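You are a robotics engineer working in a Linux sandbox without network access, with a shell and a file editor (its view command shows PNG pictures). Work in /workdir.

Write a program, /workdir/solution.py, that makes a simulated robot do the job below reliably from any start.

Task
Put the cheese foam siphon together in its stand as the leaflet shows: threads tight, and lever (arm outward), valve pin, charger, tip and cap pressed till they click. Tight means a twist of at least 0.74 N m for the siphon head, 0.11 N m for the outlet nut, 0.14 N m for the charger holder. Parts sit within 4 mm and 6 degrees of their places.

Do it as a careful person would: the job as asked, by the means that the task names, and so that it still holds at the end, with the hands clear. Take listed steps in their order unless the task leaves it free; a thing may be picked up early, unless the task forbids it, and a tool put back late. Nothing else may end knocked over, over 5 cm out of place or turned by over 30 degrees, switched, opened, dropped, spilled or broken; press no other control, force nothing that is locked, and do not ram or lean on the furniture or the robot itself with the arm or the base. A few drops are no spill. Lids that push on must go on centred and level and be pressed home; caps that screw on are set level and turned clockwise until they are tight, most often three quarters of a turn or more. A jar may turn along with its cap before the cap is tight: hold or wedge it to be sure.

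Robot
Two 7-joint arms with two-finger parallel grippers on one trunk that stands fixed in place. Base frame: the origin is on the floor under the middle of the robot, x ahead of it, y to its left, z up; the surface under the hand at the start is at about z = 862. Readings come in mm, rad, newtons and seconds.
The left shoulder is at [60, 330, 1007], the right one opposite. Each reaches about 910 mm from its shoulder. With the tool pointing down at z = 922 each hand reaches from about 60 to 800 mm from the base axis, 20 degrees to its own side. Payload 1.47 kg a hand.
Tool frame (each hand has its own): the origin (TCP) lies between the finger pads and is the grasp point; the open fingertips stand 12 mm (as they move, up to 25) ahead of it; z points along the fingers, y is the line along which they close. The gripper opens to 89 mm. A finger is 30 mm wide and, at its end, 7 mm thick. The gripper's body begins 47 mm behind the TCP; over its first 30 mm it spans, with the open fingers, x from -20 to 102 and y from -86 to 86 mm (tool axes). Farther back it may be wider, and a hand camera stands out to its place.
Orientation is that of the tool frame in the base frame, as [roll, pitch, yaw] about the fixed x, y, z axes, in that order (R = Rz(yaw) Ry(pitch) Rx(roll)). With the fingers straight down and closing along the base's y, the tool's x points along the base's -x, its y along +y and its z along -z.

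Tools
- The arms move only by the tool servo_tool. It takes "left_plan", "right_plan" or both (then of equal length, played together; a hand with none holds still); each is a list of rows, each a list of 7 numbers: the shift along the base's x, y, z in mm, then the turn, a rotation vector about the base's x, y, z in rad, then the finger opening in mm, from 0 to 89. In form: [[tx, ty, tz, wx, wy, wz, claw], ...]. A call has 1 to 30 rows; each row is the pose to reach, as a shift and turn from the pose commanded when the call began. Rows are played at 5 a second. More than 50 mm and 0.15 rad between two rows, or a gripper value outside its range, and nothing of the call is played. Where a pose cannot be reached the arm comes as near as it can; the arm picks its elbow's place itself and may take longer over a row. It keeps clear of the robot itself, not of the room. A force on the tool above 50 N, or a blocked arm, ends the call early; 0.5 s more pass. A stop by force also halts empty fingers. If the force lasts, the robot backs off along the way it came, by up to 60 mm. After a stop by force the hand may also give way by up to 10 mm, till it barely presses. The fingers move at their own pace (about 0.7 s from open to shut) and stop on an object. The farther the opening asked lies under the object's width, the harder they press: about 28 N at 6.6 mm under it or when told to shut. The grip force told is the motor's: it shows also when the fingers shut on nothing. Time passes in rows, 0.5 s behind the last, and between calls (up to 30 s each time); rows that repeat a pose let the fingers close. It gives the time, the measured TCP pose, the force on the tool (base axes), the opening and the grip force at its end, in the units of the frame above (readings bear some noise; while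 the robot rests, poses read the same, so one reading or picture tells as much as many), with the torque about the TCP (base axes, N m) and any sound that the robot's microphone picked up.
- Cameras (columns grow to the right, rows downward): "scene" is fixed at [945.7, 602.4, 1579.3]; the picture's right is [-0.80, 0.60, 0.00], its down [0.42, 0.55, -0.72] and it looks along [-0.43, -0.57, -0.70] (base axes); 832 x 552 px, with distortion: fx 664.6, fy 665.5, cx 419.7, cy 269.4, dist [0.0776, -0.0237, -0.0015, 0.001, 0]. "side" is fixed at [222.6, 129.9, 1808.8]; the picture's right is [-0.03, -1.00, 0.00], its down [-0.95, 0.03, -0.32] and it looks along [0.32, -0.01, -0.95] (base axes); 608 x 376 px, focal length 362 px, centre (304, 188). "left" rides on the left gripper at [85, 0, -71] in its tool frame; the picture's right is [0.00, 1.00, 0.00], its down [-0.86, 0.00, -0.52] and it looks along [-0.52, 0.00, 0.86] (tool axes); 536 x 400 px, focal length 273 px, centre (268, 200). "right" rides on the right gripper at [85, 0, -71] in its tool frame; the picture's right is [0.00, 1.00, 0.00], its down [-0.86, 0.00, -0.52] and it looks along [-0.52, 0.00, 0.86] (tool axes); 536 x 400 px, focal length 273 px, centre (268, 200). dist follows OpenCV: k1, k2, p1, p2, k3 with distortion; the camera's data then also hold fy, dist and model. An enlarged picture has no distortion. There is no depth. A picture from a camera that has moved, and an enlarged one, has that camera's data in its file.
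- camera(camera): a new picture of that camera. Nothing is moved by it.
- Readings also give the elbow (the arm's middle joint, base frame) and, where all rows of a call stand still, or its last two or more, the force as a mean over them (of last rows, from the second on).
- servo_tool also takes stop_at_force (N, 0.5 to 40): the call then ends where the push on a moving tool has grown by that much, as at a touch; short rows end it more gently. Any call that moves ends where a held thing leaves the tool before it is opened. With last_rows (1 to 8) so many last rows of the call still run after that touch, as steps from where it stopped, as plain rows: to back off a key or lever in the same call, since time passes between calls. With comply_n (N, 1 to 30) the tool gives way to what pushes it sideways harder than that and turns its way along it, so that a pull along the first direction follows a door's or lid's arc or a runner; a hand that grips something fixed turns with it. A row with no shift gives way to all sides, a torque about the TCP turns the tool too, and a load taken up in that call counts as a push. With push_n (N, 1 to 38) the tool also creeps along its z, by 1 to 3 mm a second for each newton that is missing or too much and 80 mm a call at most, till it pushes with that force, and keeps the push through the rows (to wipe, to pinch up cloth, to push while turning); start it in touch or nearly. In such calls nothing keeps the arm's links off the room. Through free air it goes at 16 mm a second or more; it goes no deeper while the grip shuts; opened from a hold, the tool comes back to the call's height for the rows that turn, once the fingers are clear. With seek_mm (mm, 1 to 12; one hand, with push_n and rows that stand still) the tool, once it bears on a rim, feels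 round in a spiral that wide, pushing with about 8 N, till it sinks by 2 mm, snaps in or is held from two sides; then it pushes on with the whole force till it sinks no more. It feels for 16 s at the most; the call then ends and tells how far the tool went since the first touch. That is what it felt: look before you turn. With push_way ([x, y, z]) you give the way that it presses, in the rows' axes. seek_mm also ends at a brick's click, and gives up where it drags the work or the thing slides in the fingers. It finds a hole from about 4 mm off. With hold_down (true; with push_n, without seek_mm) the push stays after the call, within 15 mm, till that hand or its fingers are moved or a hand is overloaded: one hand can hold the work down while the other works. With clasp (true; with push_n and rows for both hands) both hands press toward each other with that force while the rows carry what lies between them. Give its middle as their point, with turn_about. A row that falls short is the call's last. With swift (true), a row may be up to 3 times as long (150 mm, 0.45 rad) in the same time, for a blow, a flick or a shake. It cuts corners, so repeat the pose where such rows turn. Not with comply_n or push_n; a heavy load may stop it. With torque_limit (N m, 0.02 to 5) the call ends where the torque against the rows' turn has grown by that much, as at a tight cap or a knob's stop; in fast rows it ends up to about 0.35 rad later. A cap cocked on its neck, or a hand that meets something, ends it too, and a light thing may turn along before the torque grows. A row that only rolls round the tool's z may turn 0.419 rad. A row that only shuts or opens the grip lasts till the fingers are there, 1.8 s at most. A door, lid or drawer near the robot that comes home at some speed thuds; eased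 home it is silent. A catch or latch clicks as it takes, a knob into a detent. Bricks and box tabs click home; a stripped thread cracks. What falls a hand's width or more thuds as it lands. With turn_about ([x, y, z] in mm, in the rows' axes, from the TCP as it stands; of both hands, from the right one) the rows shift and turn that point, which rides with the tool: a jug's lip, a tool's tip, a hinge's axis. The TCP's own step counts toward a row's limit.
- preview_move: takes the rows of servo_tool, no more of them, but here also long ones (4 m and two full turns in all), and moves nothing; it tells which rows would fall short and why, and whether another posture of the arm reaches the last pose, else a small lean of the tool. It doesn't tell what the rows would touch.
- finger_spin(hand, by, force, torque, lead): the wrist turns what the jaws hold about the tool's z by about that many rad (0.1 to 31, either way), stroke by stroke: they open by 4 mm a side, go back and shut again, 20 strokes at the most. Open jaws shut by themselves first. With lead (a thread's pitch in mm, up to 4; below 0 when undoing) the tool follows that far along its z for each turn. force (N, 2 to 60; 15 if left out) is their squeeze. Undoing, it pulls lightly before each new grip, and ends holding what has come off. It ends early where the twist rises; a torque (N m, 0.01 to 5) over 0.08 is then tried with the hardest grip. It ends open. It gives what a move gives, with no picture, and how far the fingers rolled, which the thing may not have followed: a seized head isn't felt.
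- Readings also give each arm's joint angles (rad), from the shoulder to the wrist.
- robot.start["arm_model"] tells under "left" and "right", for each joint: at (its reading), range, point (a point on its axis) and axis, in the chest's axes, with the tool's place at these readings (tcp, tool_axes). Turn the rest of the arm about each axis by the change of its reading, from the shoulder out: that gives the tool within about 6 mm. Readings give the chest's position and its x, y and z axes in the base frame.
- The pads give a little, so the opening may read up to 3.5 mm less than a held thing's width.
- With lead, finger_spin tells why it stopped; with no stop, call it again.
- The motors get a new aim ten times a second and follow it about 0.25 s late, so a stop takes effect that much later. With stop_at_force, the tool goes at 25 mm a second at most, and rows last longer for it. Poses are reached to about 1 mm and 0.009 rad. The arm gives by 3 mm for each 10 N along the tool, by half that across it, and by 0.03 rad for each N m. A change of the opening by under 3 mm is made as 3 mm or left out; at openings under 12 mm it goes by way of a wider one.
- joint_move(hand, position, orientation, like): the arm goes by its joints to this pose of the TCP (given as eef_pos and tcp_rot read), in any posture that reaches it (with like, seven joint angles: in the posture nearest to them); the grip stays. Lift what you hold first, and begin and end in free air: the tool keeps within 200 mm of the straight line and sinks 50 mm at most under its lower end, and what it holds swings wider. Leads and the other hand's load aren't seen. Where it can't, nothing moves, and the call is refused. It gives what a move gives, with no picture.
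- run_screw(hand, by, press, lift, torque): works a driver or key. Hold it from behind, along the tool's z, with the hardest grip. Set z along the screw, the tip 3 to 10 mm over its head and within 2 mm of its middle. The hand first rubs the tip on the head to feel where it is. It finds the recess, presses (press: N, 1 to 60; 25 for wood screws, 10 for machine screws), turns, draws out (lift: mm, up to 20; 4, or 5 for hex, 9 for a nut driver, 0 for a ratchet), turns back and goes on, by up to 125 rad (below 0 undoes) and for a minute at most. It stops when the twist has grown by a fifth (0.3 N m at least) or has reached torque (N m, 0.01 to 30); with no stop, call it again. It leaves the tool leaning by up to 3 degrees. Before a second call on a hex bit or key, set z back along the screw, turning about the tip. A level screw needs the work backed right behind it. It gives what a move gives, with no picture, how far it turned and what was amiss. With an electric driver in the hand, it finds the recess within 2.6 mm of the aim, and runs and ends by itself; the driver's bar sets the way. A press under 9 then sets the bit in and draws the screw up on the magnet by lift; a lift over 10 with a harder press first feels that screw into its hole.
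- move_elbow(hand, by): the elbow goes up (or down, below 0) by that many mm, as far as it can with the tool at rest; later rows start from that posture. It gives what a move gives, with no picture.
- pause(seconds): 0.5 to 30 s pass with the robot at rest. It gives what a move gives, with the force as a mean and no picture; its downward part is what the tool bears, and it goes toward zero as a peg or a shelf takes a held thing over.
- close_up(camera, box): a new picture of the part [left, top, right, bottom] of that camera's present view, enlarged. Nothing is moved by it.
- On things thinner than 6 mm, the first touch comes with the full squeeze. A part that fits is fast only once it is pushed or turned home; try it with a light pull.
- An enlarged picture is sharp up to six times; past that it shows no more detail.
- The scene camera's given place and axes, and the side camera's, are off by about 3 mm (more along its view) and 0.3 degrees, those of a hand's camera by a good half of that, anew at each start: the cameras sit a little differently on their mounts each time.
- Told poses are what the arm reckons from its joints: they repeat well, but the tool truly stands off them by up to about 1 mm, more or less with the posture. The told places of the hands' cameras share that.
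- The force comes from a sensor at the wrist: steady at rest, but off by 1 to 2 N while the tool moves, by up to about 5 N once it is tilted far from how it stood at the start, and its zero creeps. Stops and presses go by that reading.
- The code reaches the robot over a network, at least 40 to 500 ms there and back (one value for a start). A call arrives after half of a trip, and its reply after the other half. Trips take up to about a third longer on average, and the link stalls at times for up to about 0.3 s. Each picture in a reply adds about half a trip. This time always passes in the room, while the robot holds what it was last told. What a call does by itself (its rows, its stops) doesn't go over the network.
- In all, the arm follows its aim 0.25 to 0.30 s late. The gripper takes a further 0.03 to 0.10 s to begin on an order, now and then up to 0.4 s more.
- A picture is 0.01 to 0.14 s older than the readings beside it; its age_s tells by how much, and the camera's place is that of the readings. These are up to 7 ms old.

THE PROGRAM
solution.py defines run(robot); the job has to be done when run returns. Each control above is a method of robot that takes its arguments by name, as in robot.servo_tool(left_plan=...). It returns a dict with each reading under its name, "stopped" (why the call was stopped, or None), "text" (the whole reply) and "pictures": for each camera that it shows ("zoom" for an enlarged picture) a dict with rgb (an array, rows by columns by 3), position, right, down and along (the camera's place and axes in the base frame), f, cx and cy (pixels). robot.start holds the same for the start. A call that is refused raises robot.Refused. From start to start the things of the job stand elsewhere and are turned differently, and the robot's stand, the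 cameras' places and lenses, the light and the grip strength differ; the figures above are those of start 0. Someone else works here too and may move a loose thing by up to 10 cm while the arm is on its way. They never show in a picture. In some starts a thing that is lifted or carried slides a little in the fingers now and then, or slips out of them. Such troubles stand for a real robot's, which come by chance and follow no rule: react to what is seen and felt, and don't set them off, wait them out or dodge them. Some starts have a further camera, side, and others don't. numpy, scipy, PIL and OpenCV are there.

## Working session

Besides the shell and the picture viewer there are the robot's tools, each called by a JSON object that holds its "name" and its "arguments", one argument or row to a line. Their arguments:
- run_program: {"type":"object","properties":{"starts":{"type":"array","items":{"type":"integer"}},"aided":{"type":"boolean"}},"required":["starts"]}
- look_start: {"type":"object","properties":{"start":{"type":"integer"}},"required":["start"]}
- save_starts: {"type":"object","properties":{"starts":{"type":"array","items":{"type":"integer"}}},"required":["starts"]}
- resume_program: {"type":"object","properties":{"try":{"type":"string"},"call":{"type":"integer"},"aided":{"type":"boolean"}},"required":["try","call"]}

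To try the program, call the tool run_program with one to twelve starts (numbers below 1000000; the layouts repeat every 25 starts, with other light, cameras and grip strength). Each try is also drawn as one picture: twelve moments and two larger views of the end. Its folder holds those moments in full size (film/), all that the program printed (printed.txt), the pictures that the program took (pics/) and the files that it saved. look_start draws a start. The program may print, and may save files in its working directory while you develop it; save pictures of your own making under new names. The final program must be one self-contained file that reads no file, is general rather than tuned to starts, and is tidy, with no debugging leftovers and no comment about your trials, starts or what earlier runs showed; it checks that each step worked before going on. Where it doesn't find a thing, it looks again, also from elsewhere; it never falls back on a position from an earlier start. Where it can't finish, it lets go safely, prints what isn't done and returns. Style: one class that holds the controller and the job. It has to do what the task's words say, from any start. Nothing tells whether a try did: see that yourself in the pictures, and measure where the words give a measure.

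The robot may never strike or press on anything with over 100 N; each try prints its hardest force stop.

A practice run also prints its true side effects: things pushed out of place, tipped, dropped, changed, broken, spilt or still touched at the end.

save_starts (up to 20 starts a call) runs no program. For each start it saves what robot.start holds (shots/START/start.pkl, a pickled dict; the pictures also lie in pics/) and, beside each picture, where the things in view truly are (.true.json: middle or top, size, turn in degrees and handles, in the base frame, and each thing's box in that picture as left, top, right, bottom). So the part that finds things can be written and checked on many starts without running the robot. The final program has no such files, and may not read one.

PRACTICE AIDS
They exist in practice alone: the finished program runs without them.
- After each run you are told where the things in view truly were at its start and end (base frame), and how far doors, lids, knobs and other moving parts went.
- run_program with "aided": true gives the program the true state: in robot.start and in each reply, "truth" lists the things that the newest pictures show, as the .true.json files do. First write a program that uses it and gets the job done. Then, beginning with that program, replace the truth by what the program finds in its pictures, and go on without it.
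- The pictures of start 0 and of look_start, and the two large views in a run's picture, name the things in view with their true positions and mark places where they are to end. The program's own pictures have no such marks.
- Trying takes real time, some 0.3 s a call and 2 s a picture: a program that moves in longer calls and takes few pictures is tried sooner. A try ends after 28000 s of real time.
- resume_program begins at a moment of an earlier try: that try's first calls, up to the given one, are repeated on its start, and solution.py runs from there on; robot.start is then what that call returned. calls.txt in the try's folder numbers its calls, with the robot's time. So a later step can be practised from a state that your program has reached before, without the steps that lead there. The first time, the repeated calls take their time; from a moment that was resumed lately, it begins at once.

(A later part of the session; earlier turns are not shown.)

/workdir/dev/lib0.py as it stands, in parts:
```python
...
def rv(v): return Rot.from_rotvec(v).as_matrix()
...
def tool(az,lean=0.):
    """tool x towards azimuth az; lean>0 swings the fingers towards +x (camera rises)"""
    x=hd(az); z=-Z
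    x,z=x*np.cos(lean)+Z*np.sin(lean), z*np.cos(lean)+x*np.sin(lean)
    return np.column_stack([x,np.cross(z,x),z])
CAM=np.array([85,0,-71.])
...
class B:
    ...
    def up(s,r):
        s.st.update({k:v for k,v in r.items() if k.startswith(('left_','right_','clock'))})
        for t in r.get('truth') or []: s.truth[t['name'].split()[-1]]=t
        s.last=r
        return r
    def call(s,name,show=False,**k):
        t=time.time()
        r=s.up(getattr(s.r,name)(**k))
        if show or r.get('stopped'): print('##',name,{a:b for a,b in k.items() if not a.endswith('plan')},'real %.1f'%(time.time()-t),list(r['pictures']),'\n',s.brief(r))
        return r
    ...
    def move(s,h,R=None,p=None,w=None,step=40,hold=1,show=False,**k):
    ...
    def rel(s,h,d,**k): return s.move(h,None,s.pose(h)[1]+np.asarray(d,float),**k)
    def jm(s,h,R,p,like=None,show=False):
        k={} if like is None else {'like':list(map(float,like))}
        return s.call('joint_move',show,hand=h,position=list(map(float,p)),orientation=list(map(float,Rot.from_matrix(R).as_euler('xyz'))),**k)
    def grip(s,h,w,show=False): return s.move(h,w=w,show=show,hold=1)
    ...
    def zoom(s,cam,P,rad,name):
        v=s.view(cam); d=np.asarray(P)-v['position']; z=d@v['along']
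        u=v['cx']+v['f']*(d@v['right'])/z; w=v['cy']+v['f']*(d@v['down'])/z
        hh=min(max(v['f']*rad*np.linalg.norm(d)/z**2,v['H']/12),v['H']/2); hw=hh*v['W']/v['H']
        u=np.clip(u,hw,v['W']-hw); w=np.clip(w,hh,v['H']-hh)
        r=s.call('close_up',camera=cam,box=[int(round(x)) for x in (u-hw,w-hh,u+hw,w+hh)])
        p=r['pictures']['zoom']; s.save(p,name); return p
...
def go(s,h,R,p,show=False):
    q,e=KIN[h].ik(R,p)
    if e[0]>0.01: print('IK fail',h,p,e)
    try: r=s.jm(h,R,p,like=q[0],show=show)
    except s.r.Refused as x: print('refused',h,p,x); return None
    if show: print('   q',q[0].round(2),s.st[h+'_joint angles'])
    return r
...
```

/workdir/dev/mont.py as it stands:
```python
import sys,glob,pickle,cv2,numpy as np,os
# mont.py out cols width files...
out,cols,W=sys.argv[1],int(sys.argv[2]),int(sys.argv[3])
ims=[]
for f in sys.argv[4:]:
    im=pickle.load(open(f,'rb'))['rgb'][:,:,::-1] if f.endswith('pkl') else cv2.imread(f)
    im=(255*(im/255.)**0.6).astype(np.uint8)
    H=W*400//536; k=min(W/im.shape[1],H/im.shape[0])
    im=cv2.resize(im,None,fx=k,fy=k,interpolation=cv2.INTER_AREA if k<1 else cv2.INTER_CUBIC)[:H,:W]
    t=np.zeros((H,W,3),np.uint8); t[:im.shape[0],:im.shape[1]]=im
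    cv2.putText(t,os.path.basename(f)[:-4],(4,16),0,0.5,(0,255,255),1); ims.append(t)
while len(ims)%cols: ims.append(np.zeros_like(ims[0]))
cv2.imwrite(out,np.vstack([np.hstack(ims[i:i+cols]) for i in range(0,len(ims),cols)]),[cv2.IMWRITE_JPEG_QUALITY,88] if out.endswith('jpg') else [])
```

View /workdir/tmp/a.jpg

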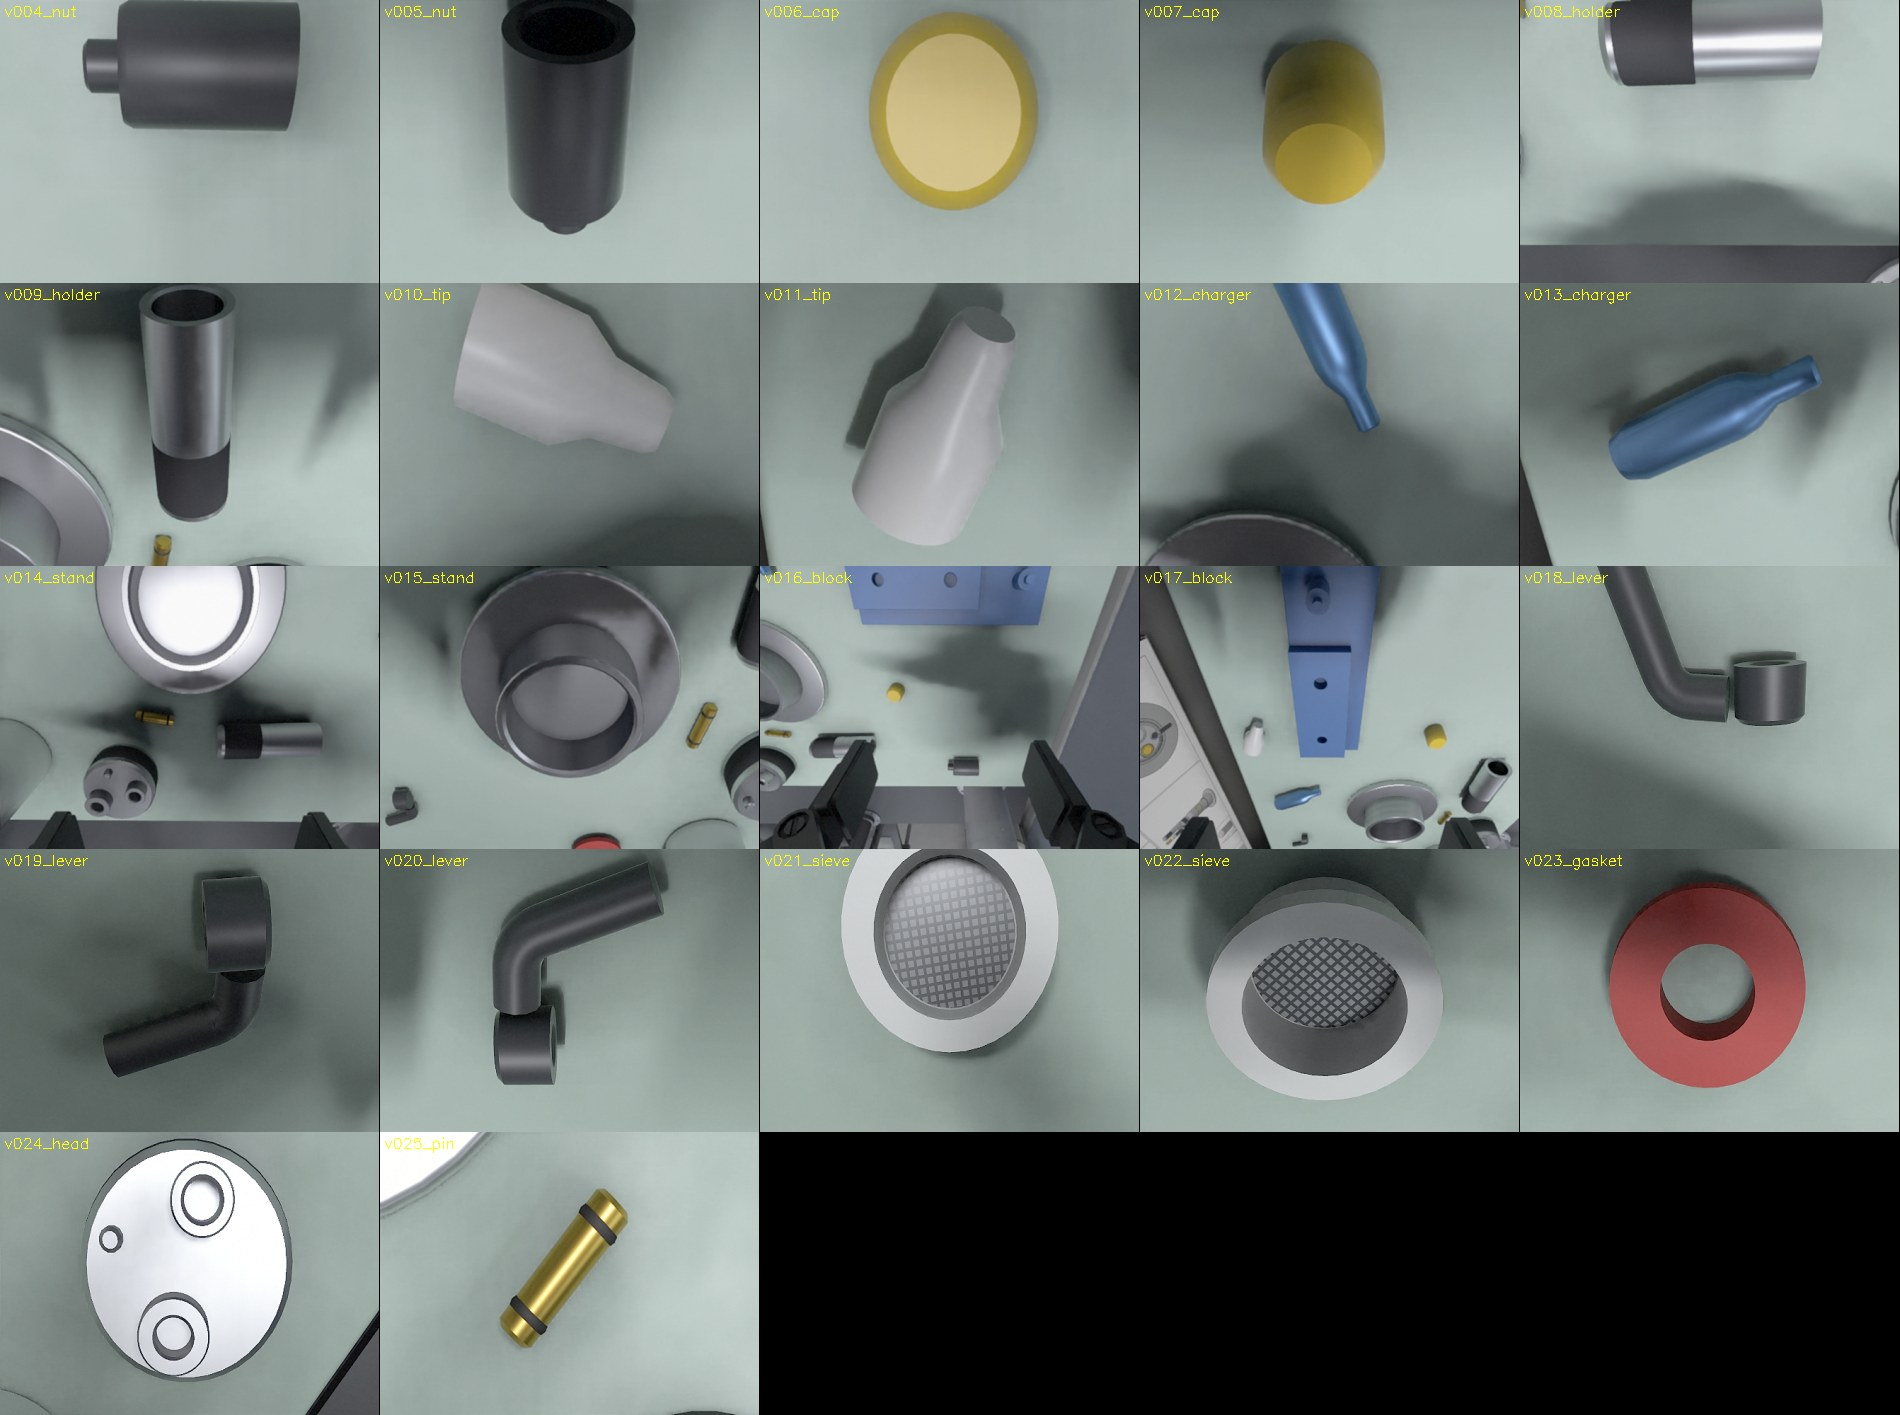

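View /workdir/tmp/b.jpg

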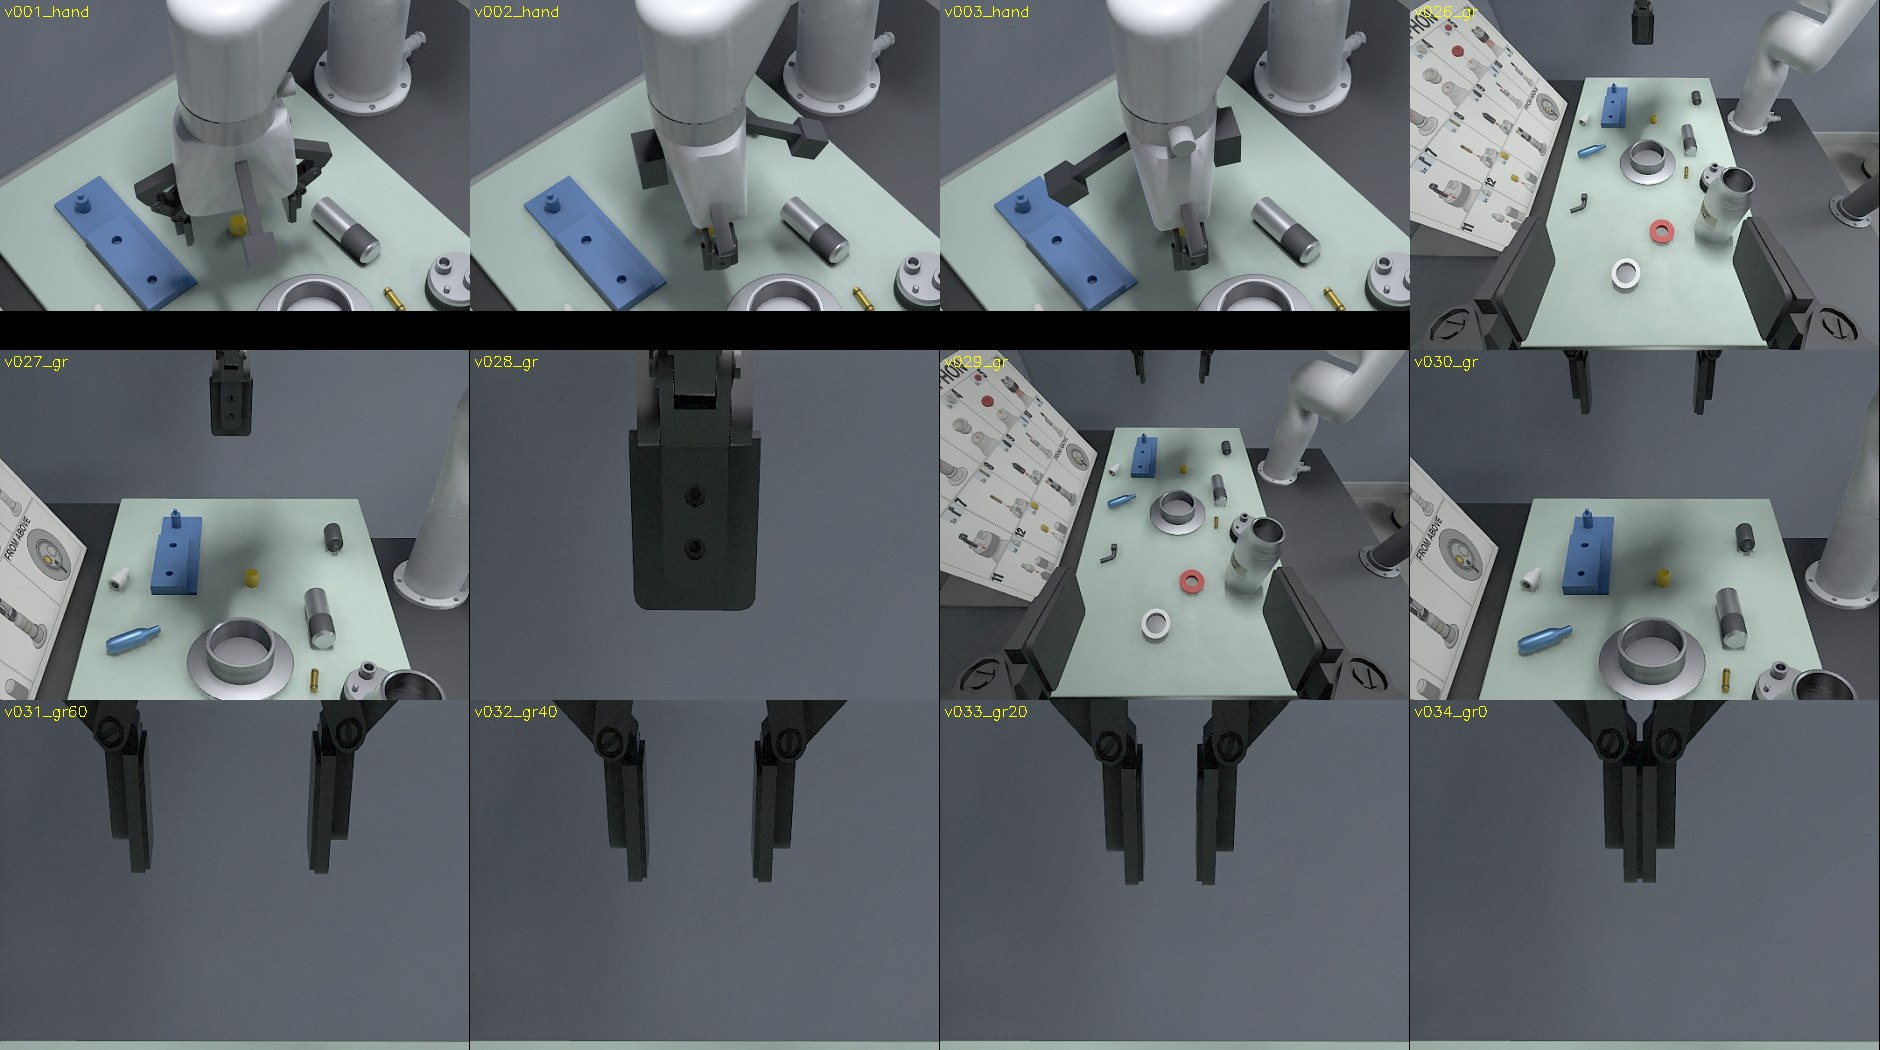

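```bash
cd /workdir; cat > dev/rect.py <<'E'
import numpy as np,cv2,pickle,glob
def load(pat): return pickle.load(open(sorted(glob.glob(pat))[0],'rb'))
def unit(v): v=np.asarray(v,float); return v/np.linalg.norm(v)
def rect(p,o,u,v,ru,rv,k=12,grid=5,gam=0.6):
    a=np.arange(ru[0]*k,ru[1]*k)/k; b=np.arange(rv[1]*k,rv[0]*k,-1)/k
    P=np.asarray(o,float)+a[None,:,None]*u+b[:,None,None]*v-p['position']
    z=P@p['along']; X=p['cx']+p['f']*(P@p['right'])/z-.5; Y=p['cy']+p['f']*(P@p['down'])/z-.5
    im=cv2.remap(p['rgb'][:,:,::-1],X.astype('f4'),Y.astype('f4'),cv2.INTER_CUBIC)
    im=(255*(im/255.)**gam).astype(np.uint8); ov=im.copy()
    for g in range(-300,300,grid):
        x=int((g-ru[0])*k); y=int((rv[1]-g)*k)
        cv2.line(ov,(x,0),(x,9999),(0,255,255) if g else (0,0,255),1); cv2.line(ov,(0,y),(9999,y),(0,255,255) if g else (0,0,255),1)
    im=cv2.addWeighted(im,.7,ov,.3,0)
    for g in range(-300,300,grid):
        x=int((g-ru[0])*k); y=int((rv[1]-g)*k)
        cv2.putText(im,str(g),(x+1,10),0,.35,(0,0,255)); cv2.putText(im,str(g),(0,y-1),0,.35,(0,0,255))
    return im
def side(p,c,a,*r,**k):
    a=unit(a); u=unit(np.cross(np.asarray(c)-p['position'],a)); return rect(p,c,u,a,*r,**k)
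def row(ims):
    H=max(i.shape[0] for i in ims); return np.hstack([np.pad(i,((0,H-i.shape[0]),(0,4),(0,0))) for i in ims])
def col(ims):
    W=max(i.shape[1] for i in ims); return np.vstack([np.pad(i,((0,4),(0,W-i.shape[1]),(0,0))) for i in ims])
def hd(a): return np.array([np.cos(a),np.sin(a),0.])
E
python3 - <<'E'
import sys; sys.path.insert(0,'/workdir/dev')
from rect import *
D='/workdir/runs/004_start4/';E='/workdir/runs/003_start4/'
def ly(f,n,r,l,k):
    p=load(f); t=p['truth'][n]; return side(p,t['centre'],hd(np.radians(t['yaw']+(90 if n!='holder' else 0))),(-r,r),(-l,l),k)
r1=row([ly(D+'v004*','nut',15,26,12),ly(D+'v010*','tip',13,21,15),ly(D+'v025*','pin',8,19,16),ly(E+'v024*','charger',15,39,8),ly(E+'v025*','holder',19,45,7),ly(D+'v018*','lever',24,22,14)])
p=load(D+'v024*');t=p['truth']['head'];a=np.radians(t['yaw'])
hh=rect(p,t['centre'][:2]+[906],hd(a),hd(a+np.pi/2),(-32,32),(-32,32),9)
p=load(D+'v021*');t=p['truth']['sieve']
sv=rect(p,t['centre'][:2]+[880],hd(a),hd(a+np.pi/2),(-24,24),(-24,24),8)
p=load(D+'v023*');t=p['truth']['gasket']
gs=rect(p,t['centre'][:2]+[872],hd(a),hd(a+np.pi/2),(-24,24),(-24,24),8)
p=load(D+'v015*');t=p['truth']['stand']
st=rect(p,t['centre'][:2]+[900],hd(a),hd(a+np.pi/2),(-42,42),(-42,42),7)
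cv2.imwrite('/workdir/tmp/a.jpg',col([r1,row([hh,sv,gs,st])]))
E
cat >> dev/lib0.py <<'E'
def tipz(w): return np.sqrt(55**2-(w/2-9)**2)-30.04
def one(s,h,r=None):
    r=r or s.last; o='right' if h=='left' else 'left'
    return ' | '.join(l.replace(h+'_','') for l in r['text'].split('\n') if not l.startswith(('chest',o+'_',h+'_elbow',h+'_joint',h+' joints allow')))
B.one=one
def call(s,name,show=False,**k):
    t=time.time()
    r=s.up(getattr(s.r,name)(**k))
    h=k.get('hand') or ('left' if 'left_plan' in k else 'right')
    if show or r.get('stopped') or 'sound' in r['text'] or 'short by' in r['text']: print('##',show,name,h,{a:b for a,b in k.items() if not a.endswith('plan') and a not in('like','position','orientation','hand')},'real %.1f'%(time.time()-t),'\n    ',s.one(h,r))
    return r
B.call=call
def lookat(s,h,c,az,el,dist,up=0.):
    """camera at azimuth az / elevation el from c; c appears 'up' rad above the picture's middle"""
    d=hd(az)*np.cos(el)+Z*np.sin(el)
    R=tool(az+np.pi,np.pi/2-(el+up)+0.545)
    return s.go(h,R,np.asarray(c)+dist*d-R@CAM)
B.lookat=lookat
def done():
    print('\n'*3+' '*2400)
E
cat > dev/e2.py <<'E'
def run(robot):
    b=B(robot); L,Rr='left','right'
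    b.go(L,tool(0.),[350,400,1150]); b.go(Rr,tool(0),[390,-150,1050])
    c=b.c('stand'); R=tool(0.9); h=Rr
    b.go(h,R,[*c[:2],960]); b.move(h,R,[*c[:2],862+16+tipz(72)]); b.grip(h,0,'stand')
    b.rel(h,[0,0,50]); b.call('pause','w',seconds=0.5)
    b.move(h,R,[425,10,862+16+tipz(72)+10]); b.rel(h,[0,0,-14],stop_at_force=8,show='put'); b.grip(h,89,'open'); b.rel(h,[0,0,60])
    print(b.truth['stand'])
    S=b.c('stand'); S[2]=0
    b.go(h,tool(0.9),[380,-200,1050])
    b.lookat(Rr,S+[0,0,1000],-1.75,0.3,290,up=0.2)
    def pic(n,z,r): b.zoom(Rr,S+[0,0,z],r,n)
    h=L
    def transfer(n,R,zg,w,seat,openw,rad,f=5):
        c=b.c(n)
        b.go(h,R,[*c[:2],1100]); b.move(h,R,[*c[:2],zg+tipz(w)+30],w=openw); b.move(h,R,[*c[:2],zg+tipz(w)]); b.grip(h,0,n)
        z=zg+tipz(w)-862+seat
        b.move(h,R,[*c[:2],z+50]); b.move(h,show='weight')
        b.move(h,R,S+[0,0,z+50]); b.move(h,R,S+[0,0,z+40]); print(b.truth[n])
        pic(n,b.c(n)[2],rad)
        b.move(h,R,S+[0,0,z-20],stop_at_force=f,show='put'); print(b.truth[n])
    transfer('bottle',tool(-0.8),990,43,868,70,100); b.grip(h,70,'open'); b.rel(h,[0,0,60]); print(b.truth['bottle'])
    top=b.truth['bottle']['foot_top_z'][1]; pic('bottle',900,70)
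    transfer('sieve',tool(-0.8),875,43,top-14,60,35); b.grip(h,60,'open'); b.rel(h,[0,0,60]); print(b.truth['sieve']); pic('sieve',top,30)
    transfer('gasket',tool(-0.8),865,43,top-2,60,35); b.grip(h,60,'open'); b.rel(h,[0,0,60]); print(b.truth['gasket']); pic('gasket',top,30)
    transfer('head',tool(-0.8),868,58,top-10,80,45); pic('head',top,40)
    b.move(h,push_n=10,seek_mm=3,show='seek'); print(b.truth['head']); pic('head',top,40)
    for i in range(2):
        b.call('finger_spin','spin',hand=h,by=5,force=25,torque=0.9,lead=3)
        for n in ('head','bottle','stand'): print(b.truth[n])
        pic('head',top,40)
    b.grip(h,89); b.rel(h,[0,0,80]); pic('head',top,40)
    done()
E
cat dev/lib0.py dev/e2.py > solution.py
```

```text
(no output)
```

View /workdir/tmp/a.jpg

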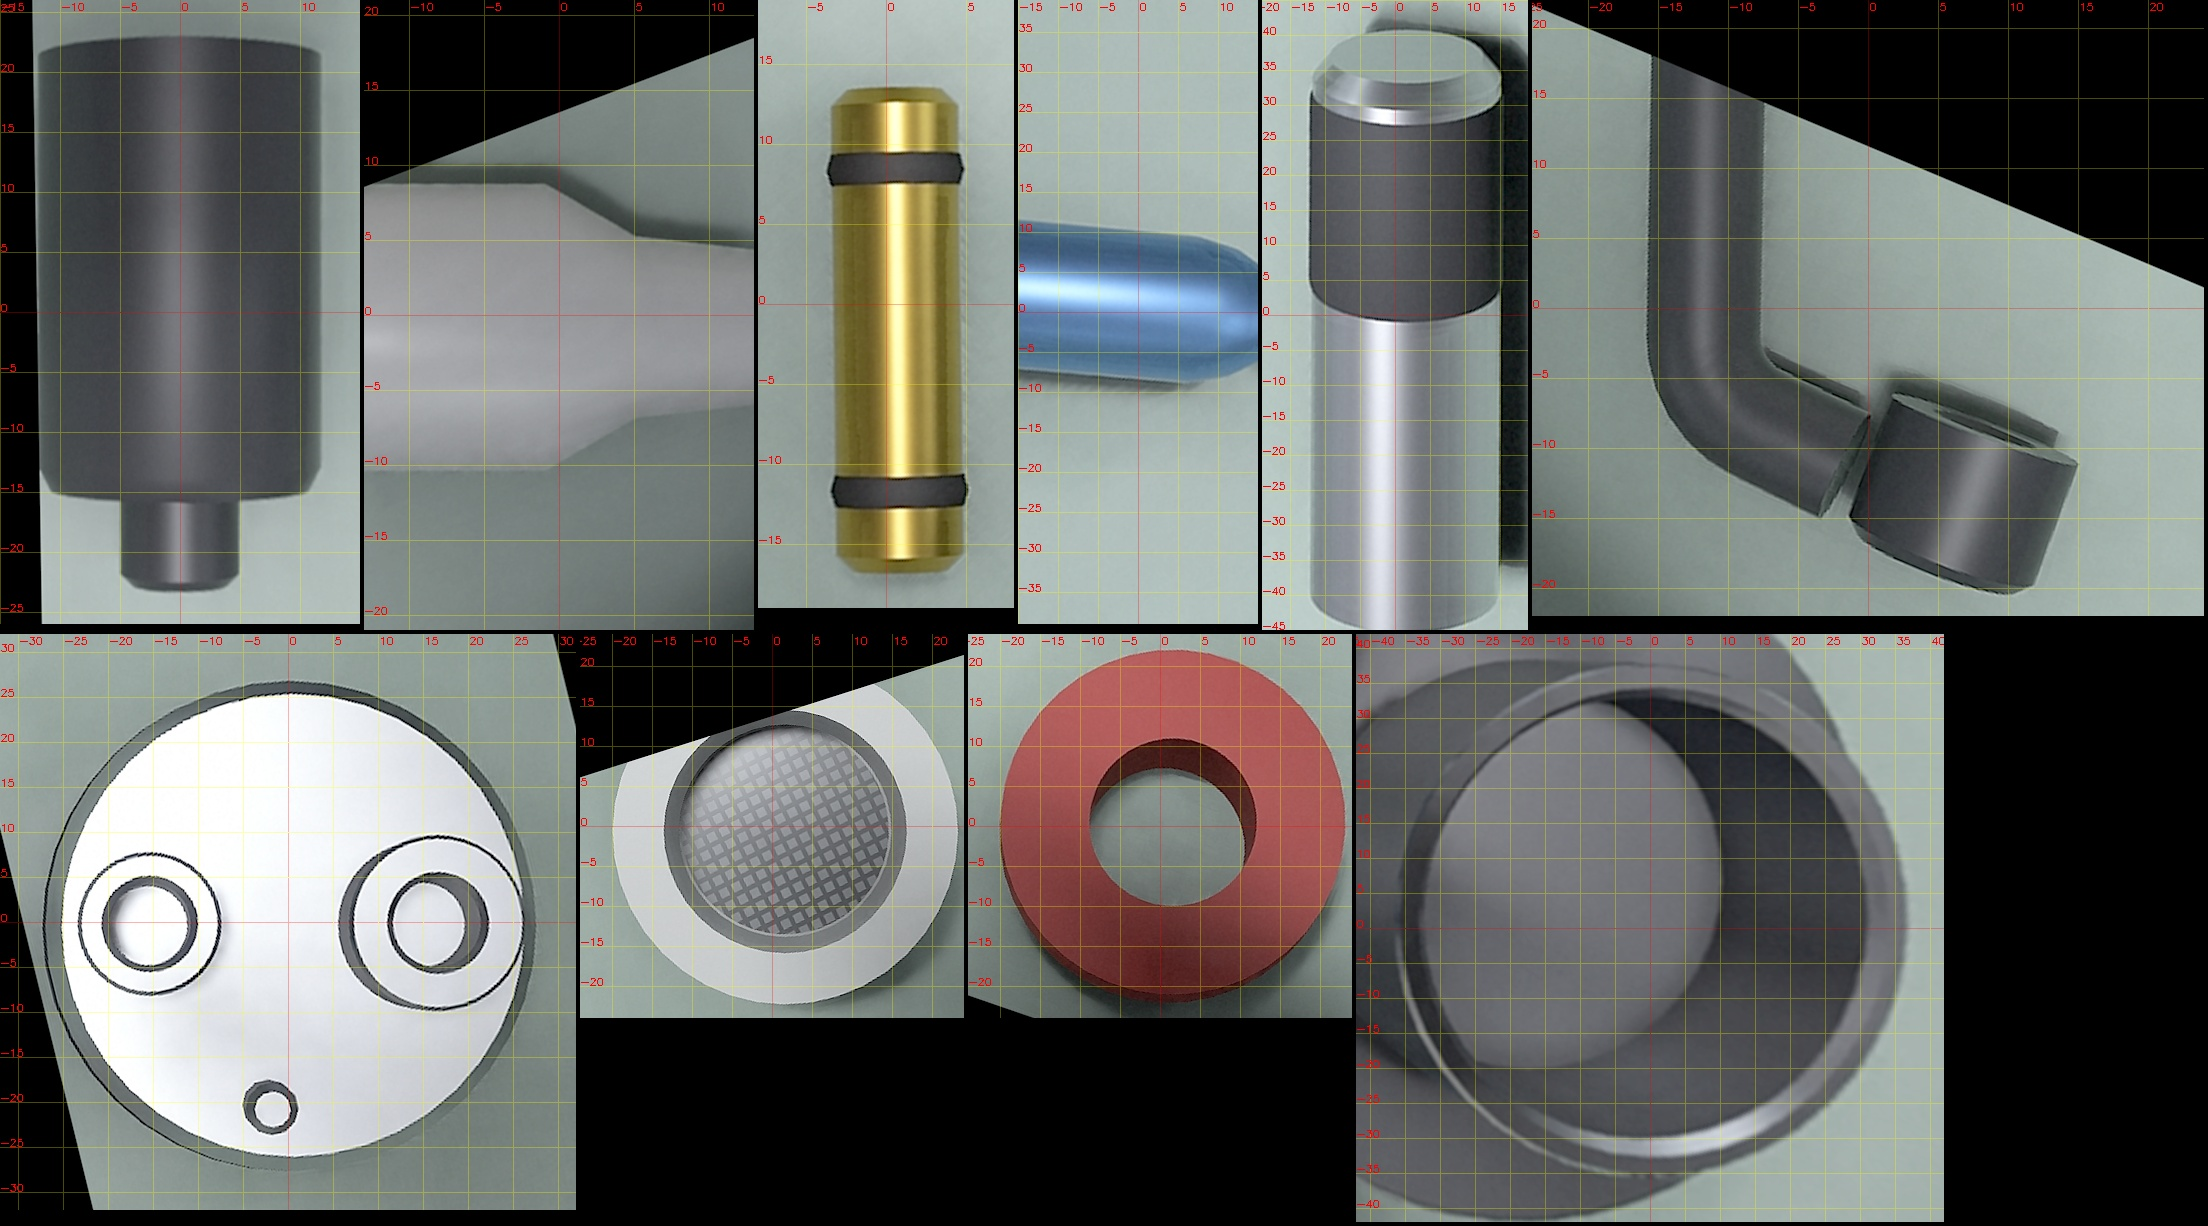

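{"name": "run_program", "arguments": {
  "starts": [4],
  "aided": true
}}

```text
start 4: the program ran to its end; ended at 167 s after 72 calls; force stops 0; side effects: none; picture: runs/005_start4/film.png
truly, at the start (base frame, mm): siphon stand middle [390.0, -50.0, 881.0], turned -90.0 degrees; siphon bottle middle [277.0, 100.0, 934.0], turned 89.0 degrees; neck sieve middle [425.0, 180.0, 871.0], turned 136.0 degrees; head gasket middle [367.0, 109.0, 867.0], turned 169.0 degrees; siphon head middle [257.0, 7.0, 884.0], turned 109.0 degrees; siphon lever middle [520.0, 52.0, 868.0], turned -67.0 degrees; brass valve pin middle [310.0, -23.0, 866.0], turned 170.0 degrees; outlet nut middle [256.0, -269.0, 873.0], turned 179.0 degrees; gas charger middle [513.0, -82.0, 871.0], turned -152.0 degrees; charger holder middle [296.0, -110.0, 875.0], turned 92.0 degrees; foam tip middle [543.0, -188.0, 871.0], turned -111.0 degrees; tip cap middle [373.0, -188.0, 871.0], turned 40.0 degrees; small drying block middle [473.0, -250.0, 878.0], turned -90.0 degrees; leaflet middle [707.0, -65.0, 983.0], turned -91.0 degrees
truly, at the end (base frame, mm): siphon stand middle [425.0, 10.0, 881.0], turned -90.0 degrees; siphon bottle middle [425.0, 9.0, 942.0], turned 157.0 degrees; neck sieve middle [425.0, 10.0, 1010.0], turned -164.0 degrees; head gasket middle [425.0, 10.0, 1018.0], turned -124.0 degrees; siphon head middle [425.0, 9.0, 1030.0], turned -103.0 degrees; siphon lever middle [520.0, 52.0, 868.0], turned -67.0 degrees; brass valve pin middle [310.0, -23.0, 866.0], turned 170.0 degrees; outlet nut middle [256.0, -269.0, 873.0], turned 179.0 degrees; gas charger middle [513.0, -82.0, 871.0], turned -152.0 degrees; charger holder middle [296.0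, -110.0, 875.0], turned 92.0 degrees; foam tip middle [543.0, -188.0, 871.0], turned -111.0 degrees; tip cap middle [373.0, -188.0, 871.0], turned 40.0 degrees; small drying block middle [473.0, -250.0, 878.0], turned -90.0 degrees; leaflet middle [707.0, -65.0, 983.0], turned -91.0 degrees
0, 881.0], 'size': [120.0, 120.0, 38.0], 'yaw': -90.0, 'tilt': 0, 'foot_top_z': [862.0, 900.0]}
```

```bash
cd /workdir; sed -e "s/'name': //; s/'size': \[[^]]*\], //; s/tcp_rot: [^|]*| //" runs/005_start4/printed.txt | cut -c1-520 | grep -v '^ *$'; python3 dev/mont.py tmp/a.jpg 4 400 runs/005_start4/v*.pkl
```

```text
## stand servo_tool right {} real 1.7 
     clock: 11.9 | eef_pos: [390.4, -50.0, 895.2] | contact_force: [-0.8, 1.1, 0.3] | mean force: [0.2, -0.08, 0.26] | ft_torque: [-0.11, -0.17, 0.2] | gripper_width: 73.6 | grasp_force: 27.9
## w pause right {'seconds': 0.5} real 1.6 
     clock: 14.4 | eef_pos: [390.1, -50.5, 945.7] | contact_force: [0.1, 0.1, -9.5] | mean force: [0.15, -0.02, -9.51] | ft_torque: [-0.01, 0.02, 0.0] | gripper_width: 73.6 | grasp_force: 27.5
## put servo_tool right {'stop_at_force': 8} real 1.8 
     clock: 18.1 | eef_pos: [426.0, 10.4, 895.4] | contact_force: [1.4, 0.8, -3.6] | ft_torque: [0.17, 0.17, 0.01] | gripper_width: 73.6 | grasp_force: 27.9
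## open servo_tool right {} real 2.7 
     clock: 21.0 | eef_pos: [425.1, 9.9, 894.1] | contact_force: [0.0, -0.3, -0.1] | mean force: [0.17, -0.16, -0.81] | ft_torque: [0.04, 0.0, 0.0] | gripper_width: 88.7 | grasp_force: 0.1
{'siphon stand', 'centre': [425.0, 10.0, 881.0], 'yaw': -90.0, 'tilt': 0, 'foot_top_z': [862.0, 900.0]}
IK fail right [ 388.94158084 -189.05617317 1003.98082971] [0.17968699]
## bottle servo_tool left {} real 1.4 
     clock: 34.4 | eef_pos: [276.6, 99.9, 1013.6] | contact_force: [0.4, 0.2, 0.2] | mean force: [0.26, 0.21, 0.22] | ft_torque: [0.0, 0.05, 0.0] | gripper_width: 43.5 | grasp_force: 28.0
## weight servo_tool left {} real 1.1 
     clock: 36.8 | eef_pos: [276.5, 99.7, 1069.3] | contact_force: [0.0, 0.0, -2.9] | mean force: [0.08, 0.0, -2.96] | ft_torque: [0.01, 0.01, 0.0] | gripper_width: 43.5 | grasp_force: 27.6
{'siphon bottle', 'centre': [424.0, 9.0, 981.0], 'yaw': 89.0, 'tilt': 0, 'foot_top_z': [908.0, 1053.0]}
## put servo_tool left {'stop_at_force': 5} real 3.2 
     clock: 42.7 | eef_pos: [425.3, 9.5, 1021.1] | contact_force: [0.0, 0.3, -2.2] | ft_torque: [0.02, 0.03, 0.01] | gripper_width: 43.5 | grasp_force: 27.8 | stopped in row 2 (left hand): the force on the tool changed by as much as was asked; the commanded pose now lies on the row's line, as far along as the tool got
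{'siphon bottle', 'centre': [425.0, 9.0, 943.0], 'yaw': 90.0, 'tilt': 0, 'foot_top_z': [870.0, 1015.0]}
## open servo_tool left {} real 1.2 
     clock: 44.0 | eef_pos: [424.5, 10.0, 1021.6] | contact_force: [0.1, 0.0, 0.0] | mean force: [0.05, 0.0, -0.33] | ft_torque: [0.01, 0.03, 0.0] | gripper_width: 70.4 | grasp_force: 0.0
{'siphon bottle', 'centre': [425.0, 9.0, 942.0], 'yaw': 90.0, 'tilt': 0, 'foot_top_z': [870.0, 1015.0]}
## sieve servo_tool left {} real 1.3 
     clock: 51.4 | eef_pos: [425.2, 179.5, 898.6] | contact_force: [0.0, -0.1, 0.1] | mean force: [0.02, -0.09, 0.09] | ft_torque: [0.01, 0.02, 0.01] | gripper_width: 42.8 | grasp_force: 28.0
## weight servo_tool left {} real 1.3 
     clock: 54.5 | eef_pos: [425.0, 180.1, 1088.0] | contact_force: [0.0, 0.0, 0.0] | mean force: [0.08, -0.1, -0.04] | ft_torque: [0.0, 0.01, -0.01] | gripper_width: 42.8 | grasp_force: 27.9
{'neck sieve', 'centre': [423.0, 10.0, 1050.0], 'yaw': 135.0, 'tilt': 0, 'foot_top_z': [1041.0, 1059.0]}
## put servo_tool left {'stop_at_force': 5} real 3.5 
     clock: 60.4 | eef_pos: [425.5, 9.3, 1038.2] | contact_force: [0.0, -0.3, 0.5] | ft_torque: [-0.01, 0.0, 0.01] | gripper_width: 42.8 | grasp_force: 27.8 | stopped in row 2 (left hand): the force on the tool changed by as much as was asked; the commanded pose now lies on the row's line, as far along as the tool got
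{'neck sieve', 'centre': [424.0, 9.0, 1011.0], 'yaw': 136.0, 'tilt': 0, 'foot_top_z': [1001.0, 1020.0]}
## open servo_tool left {} real 1.2 
     clock: 61.7 | eef_pos: [425.4, 9.3, 1038.2] | contact_force: [0.0, 0.0, -0.1] | mean force: [0.0, -0.04, 0.04] | ft_torque: [0.01, 0.01, 0.0] | gripper_width: 59.7 | grasp_force: 0.0
{'neck sieve', 'centre': [424.0, 9.0, 1010.0], 'yaw': 136.0, 'tilt': 0, 'foot_top_z': [1001.0, 1019.0]}
## gasket servo_tool left {} real 7.7 
     clock: 70.3 | eef_pos: [366.8, 109.6, 887.5] | contact_force: [0.0, 4.6, 2.6] | mean force: [0.2, 4.41, 3.41] | ft_torque: [-0.61, -0.16, 0.29] | gripper_width: 21.2 | grasp_force: 27.0
## weight servo_tool left {} real 1.4 
     clock: 73.7 | eef_pos: [365.7, 108.0, 1088.8] | contact_force: [0.0, 0.0, -0.2] | mean force: [-0.01, 0.03, -0.2] | ft_torque: [0.0, -0.01, -0.01] | gripper_width: 21.2 | grasp_force: 26.8
{'head gasket', 'centre': [425.0, 9.0, 1059.0], 'yaw': 170.0, 'tilt': 0, 'foot_top_z': [1054.0, 1064.0]}
## put servo_tool left {'stop_at_force': 5} real 5.6 
     clock: 79.9 | eef_pos: [426.0, 10.0, 1043.9] | contact_force: [0.1, -0.1, 0.4] | ft_torque: [0.02, -0.01, 0.0] | gripper_width: 21.2 | grasp_force: 27.1 | stopped in row 2 (left hand): the force on the tool changed by as much as was asked; the commanded pose now lies on the row's line, as far along as the tool got
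{'head gasket', 'centre': [426.0, 9.0, 1024.0], 'yaw': 171.0, 'tilt': 0, 'foot_top_z': [1018.0, 1029.0]}
## open servo_tool left {} real 3.2 
     clock: 81.4 | eef_pos: [425.9, 9.9, 1043.9] | contact_force: [0.0, 0.0, 0.1] | mean force: [-0.03, -0.04, 0.11] | ft_torque: [0.0, 0.0, 0.0] | gripper_width: 60.0 | grasp_force: 0.1
{'head gasket', 'centre': [425.0, 11.0, 1018.0], 'yaw': 170.0, 'tilt': 0, 'foot_top_z': [1013.0, 1023.0]}
## head servo_tool left {} real 2.3 
     clock: 90.9 | eef_pos: [255.5, 7.2, 889.4] | contact_force: [-0.2, -0.2, 0.6] | mean force: [0.02, 0.21, 0.26] | ft_torque: [0.03, 0.07, 0.0] | gripper_width: 57.6 | grasp_force: 28.0
## weight servo_tool left {} real 1.3 
     clock: 93.8 | eef_pos: [257.2, 7.2, 1082.4] | contact_force: [0.1, 0.0, -2.0] | mean force: [-0.01, 0.06, -2.0] | ft_torque: [0.0, 0.01, 0.0] | gripper_width: 57.6 | grasp_force: 27.7
{'siphon head', 'centre': [425.0, 8.0, 1067.0], 'yaw': 109.0, 'tilt': 0, 'foot_top_z': [1045.0, 1089.0]}
## put servo_tool left {'stop_at_force': 5} real 3.2 
     clock: 99.1 | eef_pos: [425.3, 9.3, 1049.7] | contact_force: [-0.1, 0.0, -2.0] | ft_torque: [0.0, 0.0, -0.01] | gripper_width: 57.6 | grasp_force: 28.1 | stopped in row 2 (left hand): the force on the tool changed by as much as was asked; the commanded pose now lies on the row's line, as far along as the tool got
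{'siphon head', 'centre': [426.0, 7.0, 1044.0], 'yaw': 109.0, 'tilt': 2, 'foot_top_z': [1021.0, 1068.0]}
## seek servo_tool left {'push_n': 10, 'seek_mm': 3} real 47.7 
     clock: 117.2 | eef_pos: [423.2, 11.4, 1037.3] | contact_force: [2.6, -0.2, 5.5] | mean force: [-0.23, 0.79, 5.75] | ft_torque: [-0.05, -0.16, 0.01] | gripper_width: 57.6 | grasp_force: 28.2 | the left tool went since the first touch: [-2.6, 1.6, -4.5]
{'siphon head', 'centre': [424.0, 10.0, 1033.0], 'yaw': 110.0, 'tilt': 0, 'foot_top_z': [1010.0, 1055.0]}
## spin finger_spin left {'by': 5, 'force': 25, 'torque': 0.9, 'lead': 3} real 34.3 
     clock: 136.5 | eef_pos: [425.9, 9.3, 1036.7] | contact_force: [-0.1, 0.0, 0.0] | mean force: [0.09, 0.03, -0.01] | ft_torque: [0.0, 0.0, 0.0] | gripper_width: 72.4 | grasp_force: 0.0 | fingers rolled: 4.992 | strokes: 3
{'siphon head', 'centre': [424.0, 9.0, 1031.0], 'yaw': -177.0, 'tilt': 0, 'foot_top_z': [1009.0, 1053.0]}
{'siphon bottle', 'centre': [424.0, 9.0, 942.0], 'yaw': -33.0, 'tilt': 0, 'foot_top_z': [870.0, 1015.0]}
{'siphon stand', 'centre': [425.0, 10.0, 881.0], 'yaw': -90.0, 'tilt': 0, 'foot_top_z': [862.0, 900.0]}
## spin finger_spin left {'by': 5, 'force': 25, 'torque': 0.9, 'lead': 3} real 38.7 
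     clock: 164.1 | eef_pos: [424.8, 8.4, 1036.9] | contact_force: [-0.1, 0.0, 0.0] | mean force: [-0.04, 0.07, 0.04] | ft_torque: [0.0, 0.0, 0.0] | gripper_width: 72.4 | grasp_force: 0.0 | fingers rolled: 4.992 | strokes: 3
{'siphon head', 'centre': [425.0, 9.0, 1030.0], 'yaw': -103.0, 'tilt': 0, 'foot_top_z': [1008.0, 1052.0]}
{'siphon bottle', 'centre': [425.0, 9.0, 942.0], 'yaw': 157.0, 'tilt': 0, 'foot_top_z': [870.0, 1015.0]}
{'siphon stand', 'centre': [425.0, 10.0, 881.0], 'yaw': -90.0, 'tilt': 0, 'foot_top_z': [862.0, 900.0]}
```

View /workdir/tmp/a.jpg

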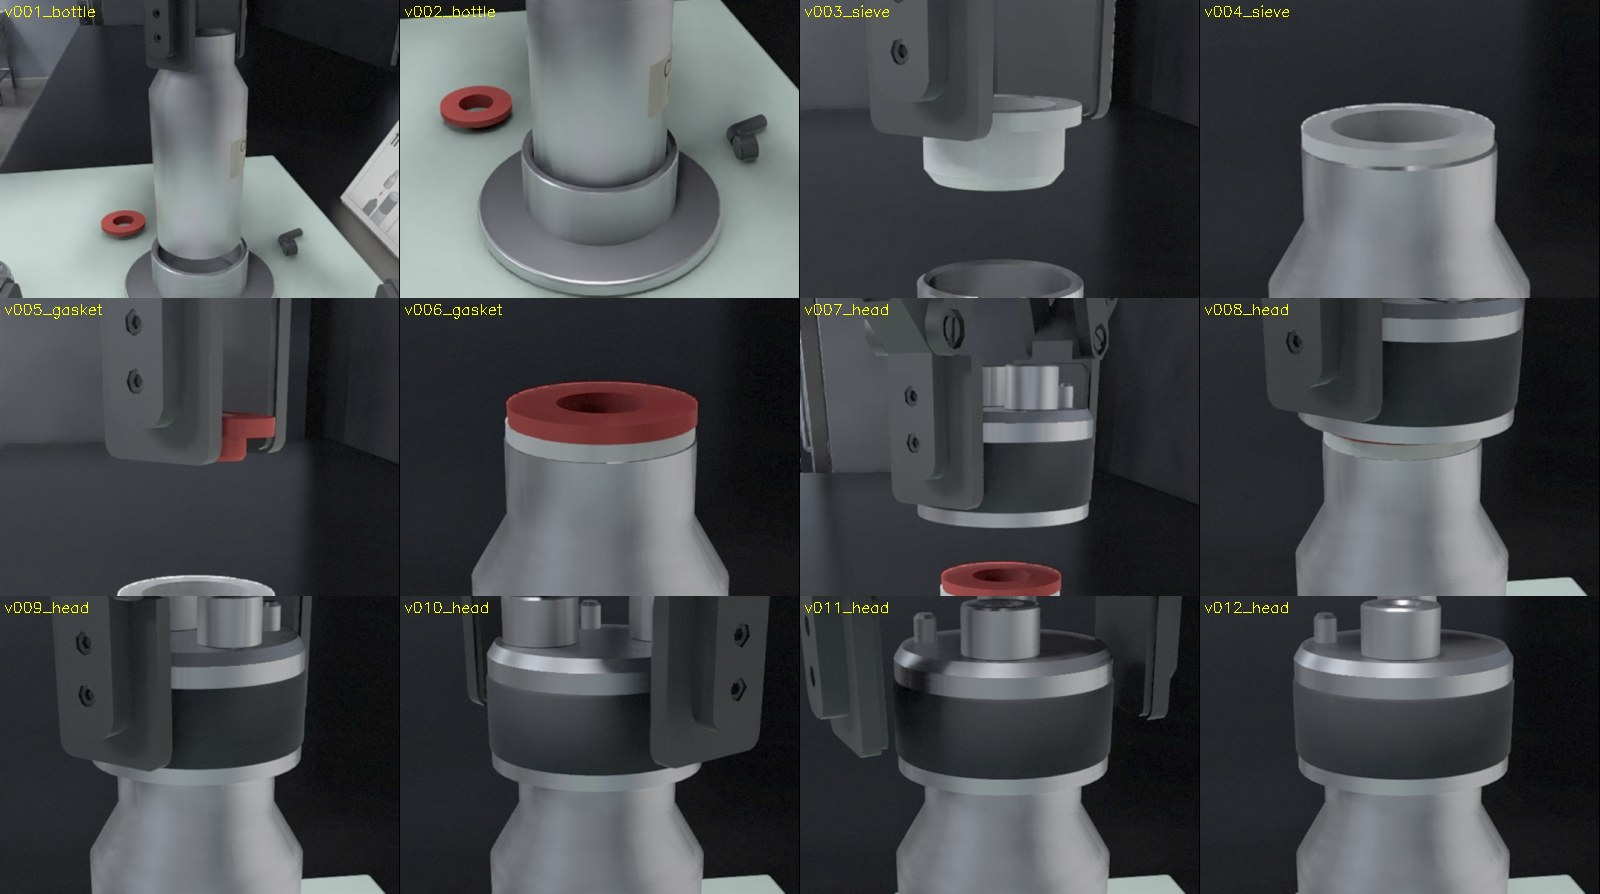

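```bash
cd /workdir
python3 - <<'E'
import sys; sys.path.insert(0,'/workdir/dev')
from rect import *
from scipy.spatial.transform import Rotation as Rot
D='/workdir/runs/004_start4/'
ims=[]
for f,ax in (('v002',0),('v003',0),('v001',1)):
    p=load(D+f+'*'); R=Rot.from_euler('xyz',p['st']['right_tcp_rot']).as_matrix()
    ims.append(rect(p,p['st']['right_eef_pos'],R[:,ax],-R[:,2],(-100,120),(-40,220),2.5,20))
print(load(D+'v004*')['rgb'].shape)
r2=[]
for f,ax in (('v028',0),('v031',1),('v033',1),('v034',1)):
    p=load(D+f+'*'); R=Rot.from_euler('xyz',p['st']['right_tcp_rot']).as_matrix()
    o=np.array(p['st']['right_eef_pos'])+(np.array([0,50,0]) if ax==0 else np.array([0,15,0]))
    r2.append(rect(p,o,R[:,ax],-R[:,2],(-22,22) if ax==0 else (-10,55),(-30,40),7,5,0.4))
cv2.imwrite('/workdir/tmp/a.jpg',col([row(ims),row(r2)]))
out=[]
for s in range(20):
    d=pickle.load(open(f'/workdir/shots/{s}/start.pkl','rb'))
    im=rect(d['pictures']['side'],[0,0,862],np.array([0,-1,0]),np.array([1,0,0]),(-550,550),(50,1050),0.35,100)
    cv2.putText(im,str(s),(25,35),0,0.9,(0,255,255),2); out.append(im)
cv2.imwrite('/workdir/tmp/b.jpg',col([row(out[i:i+5]) for i in range(0,20,5)]))
E
```

```text
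(400, 536, 3)
```

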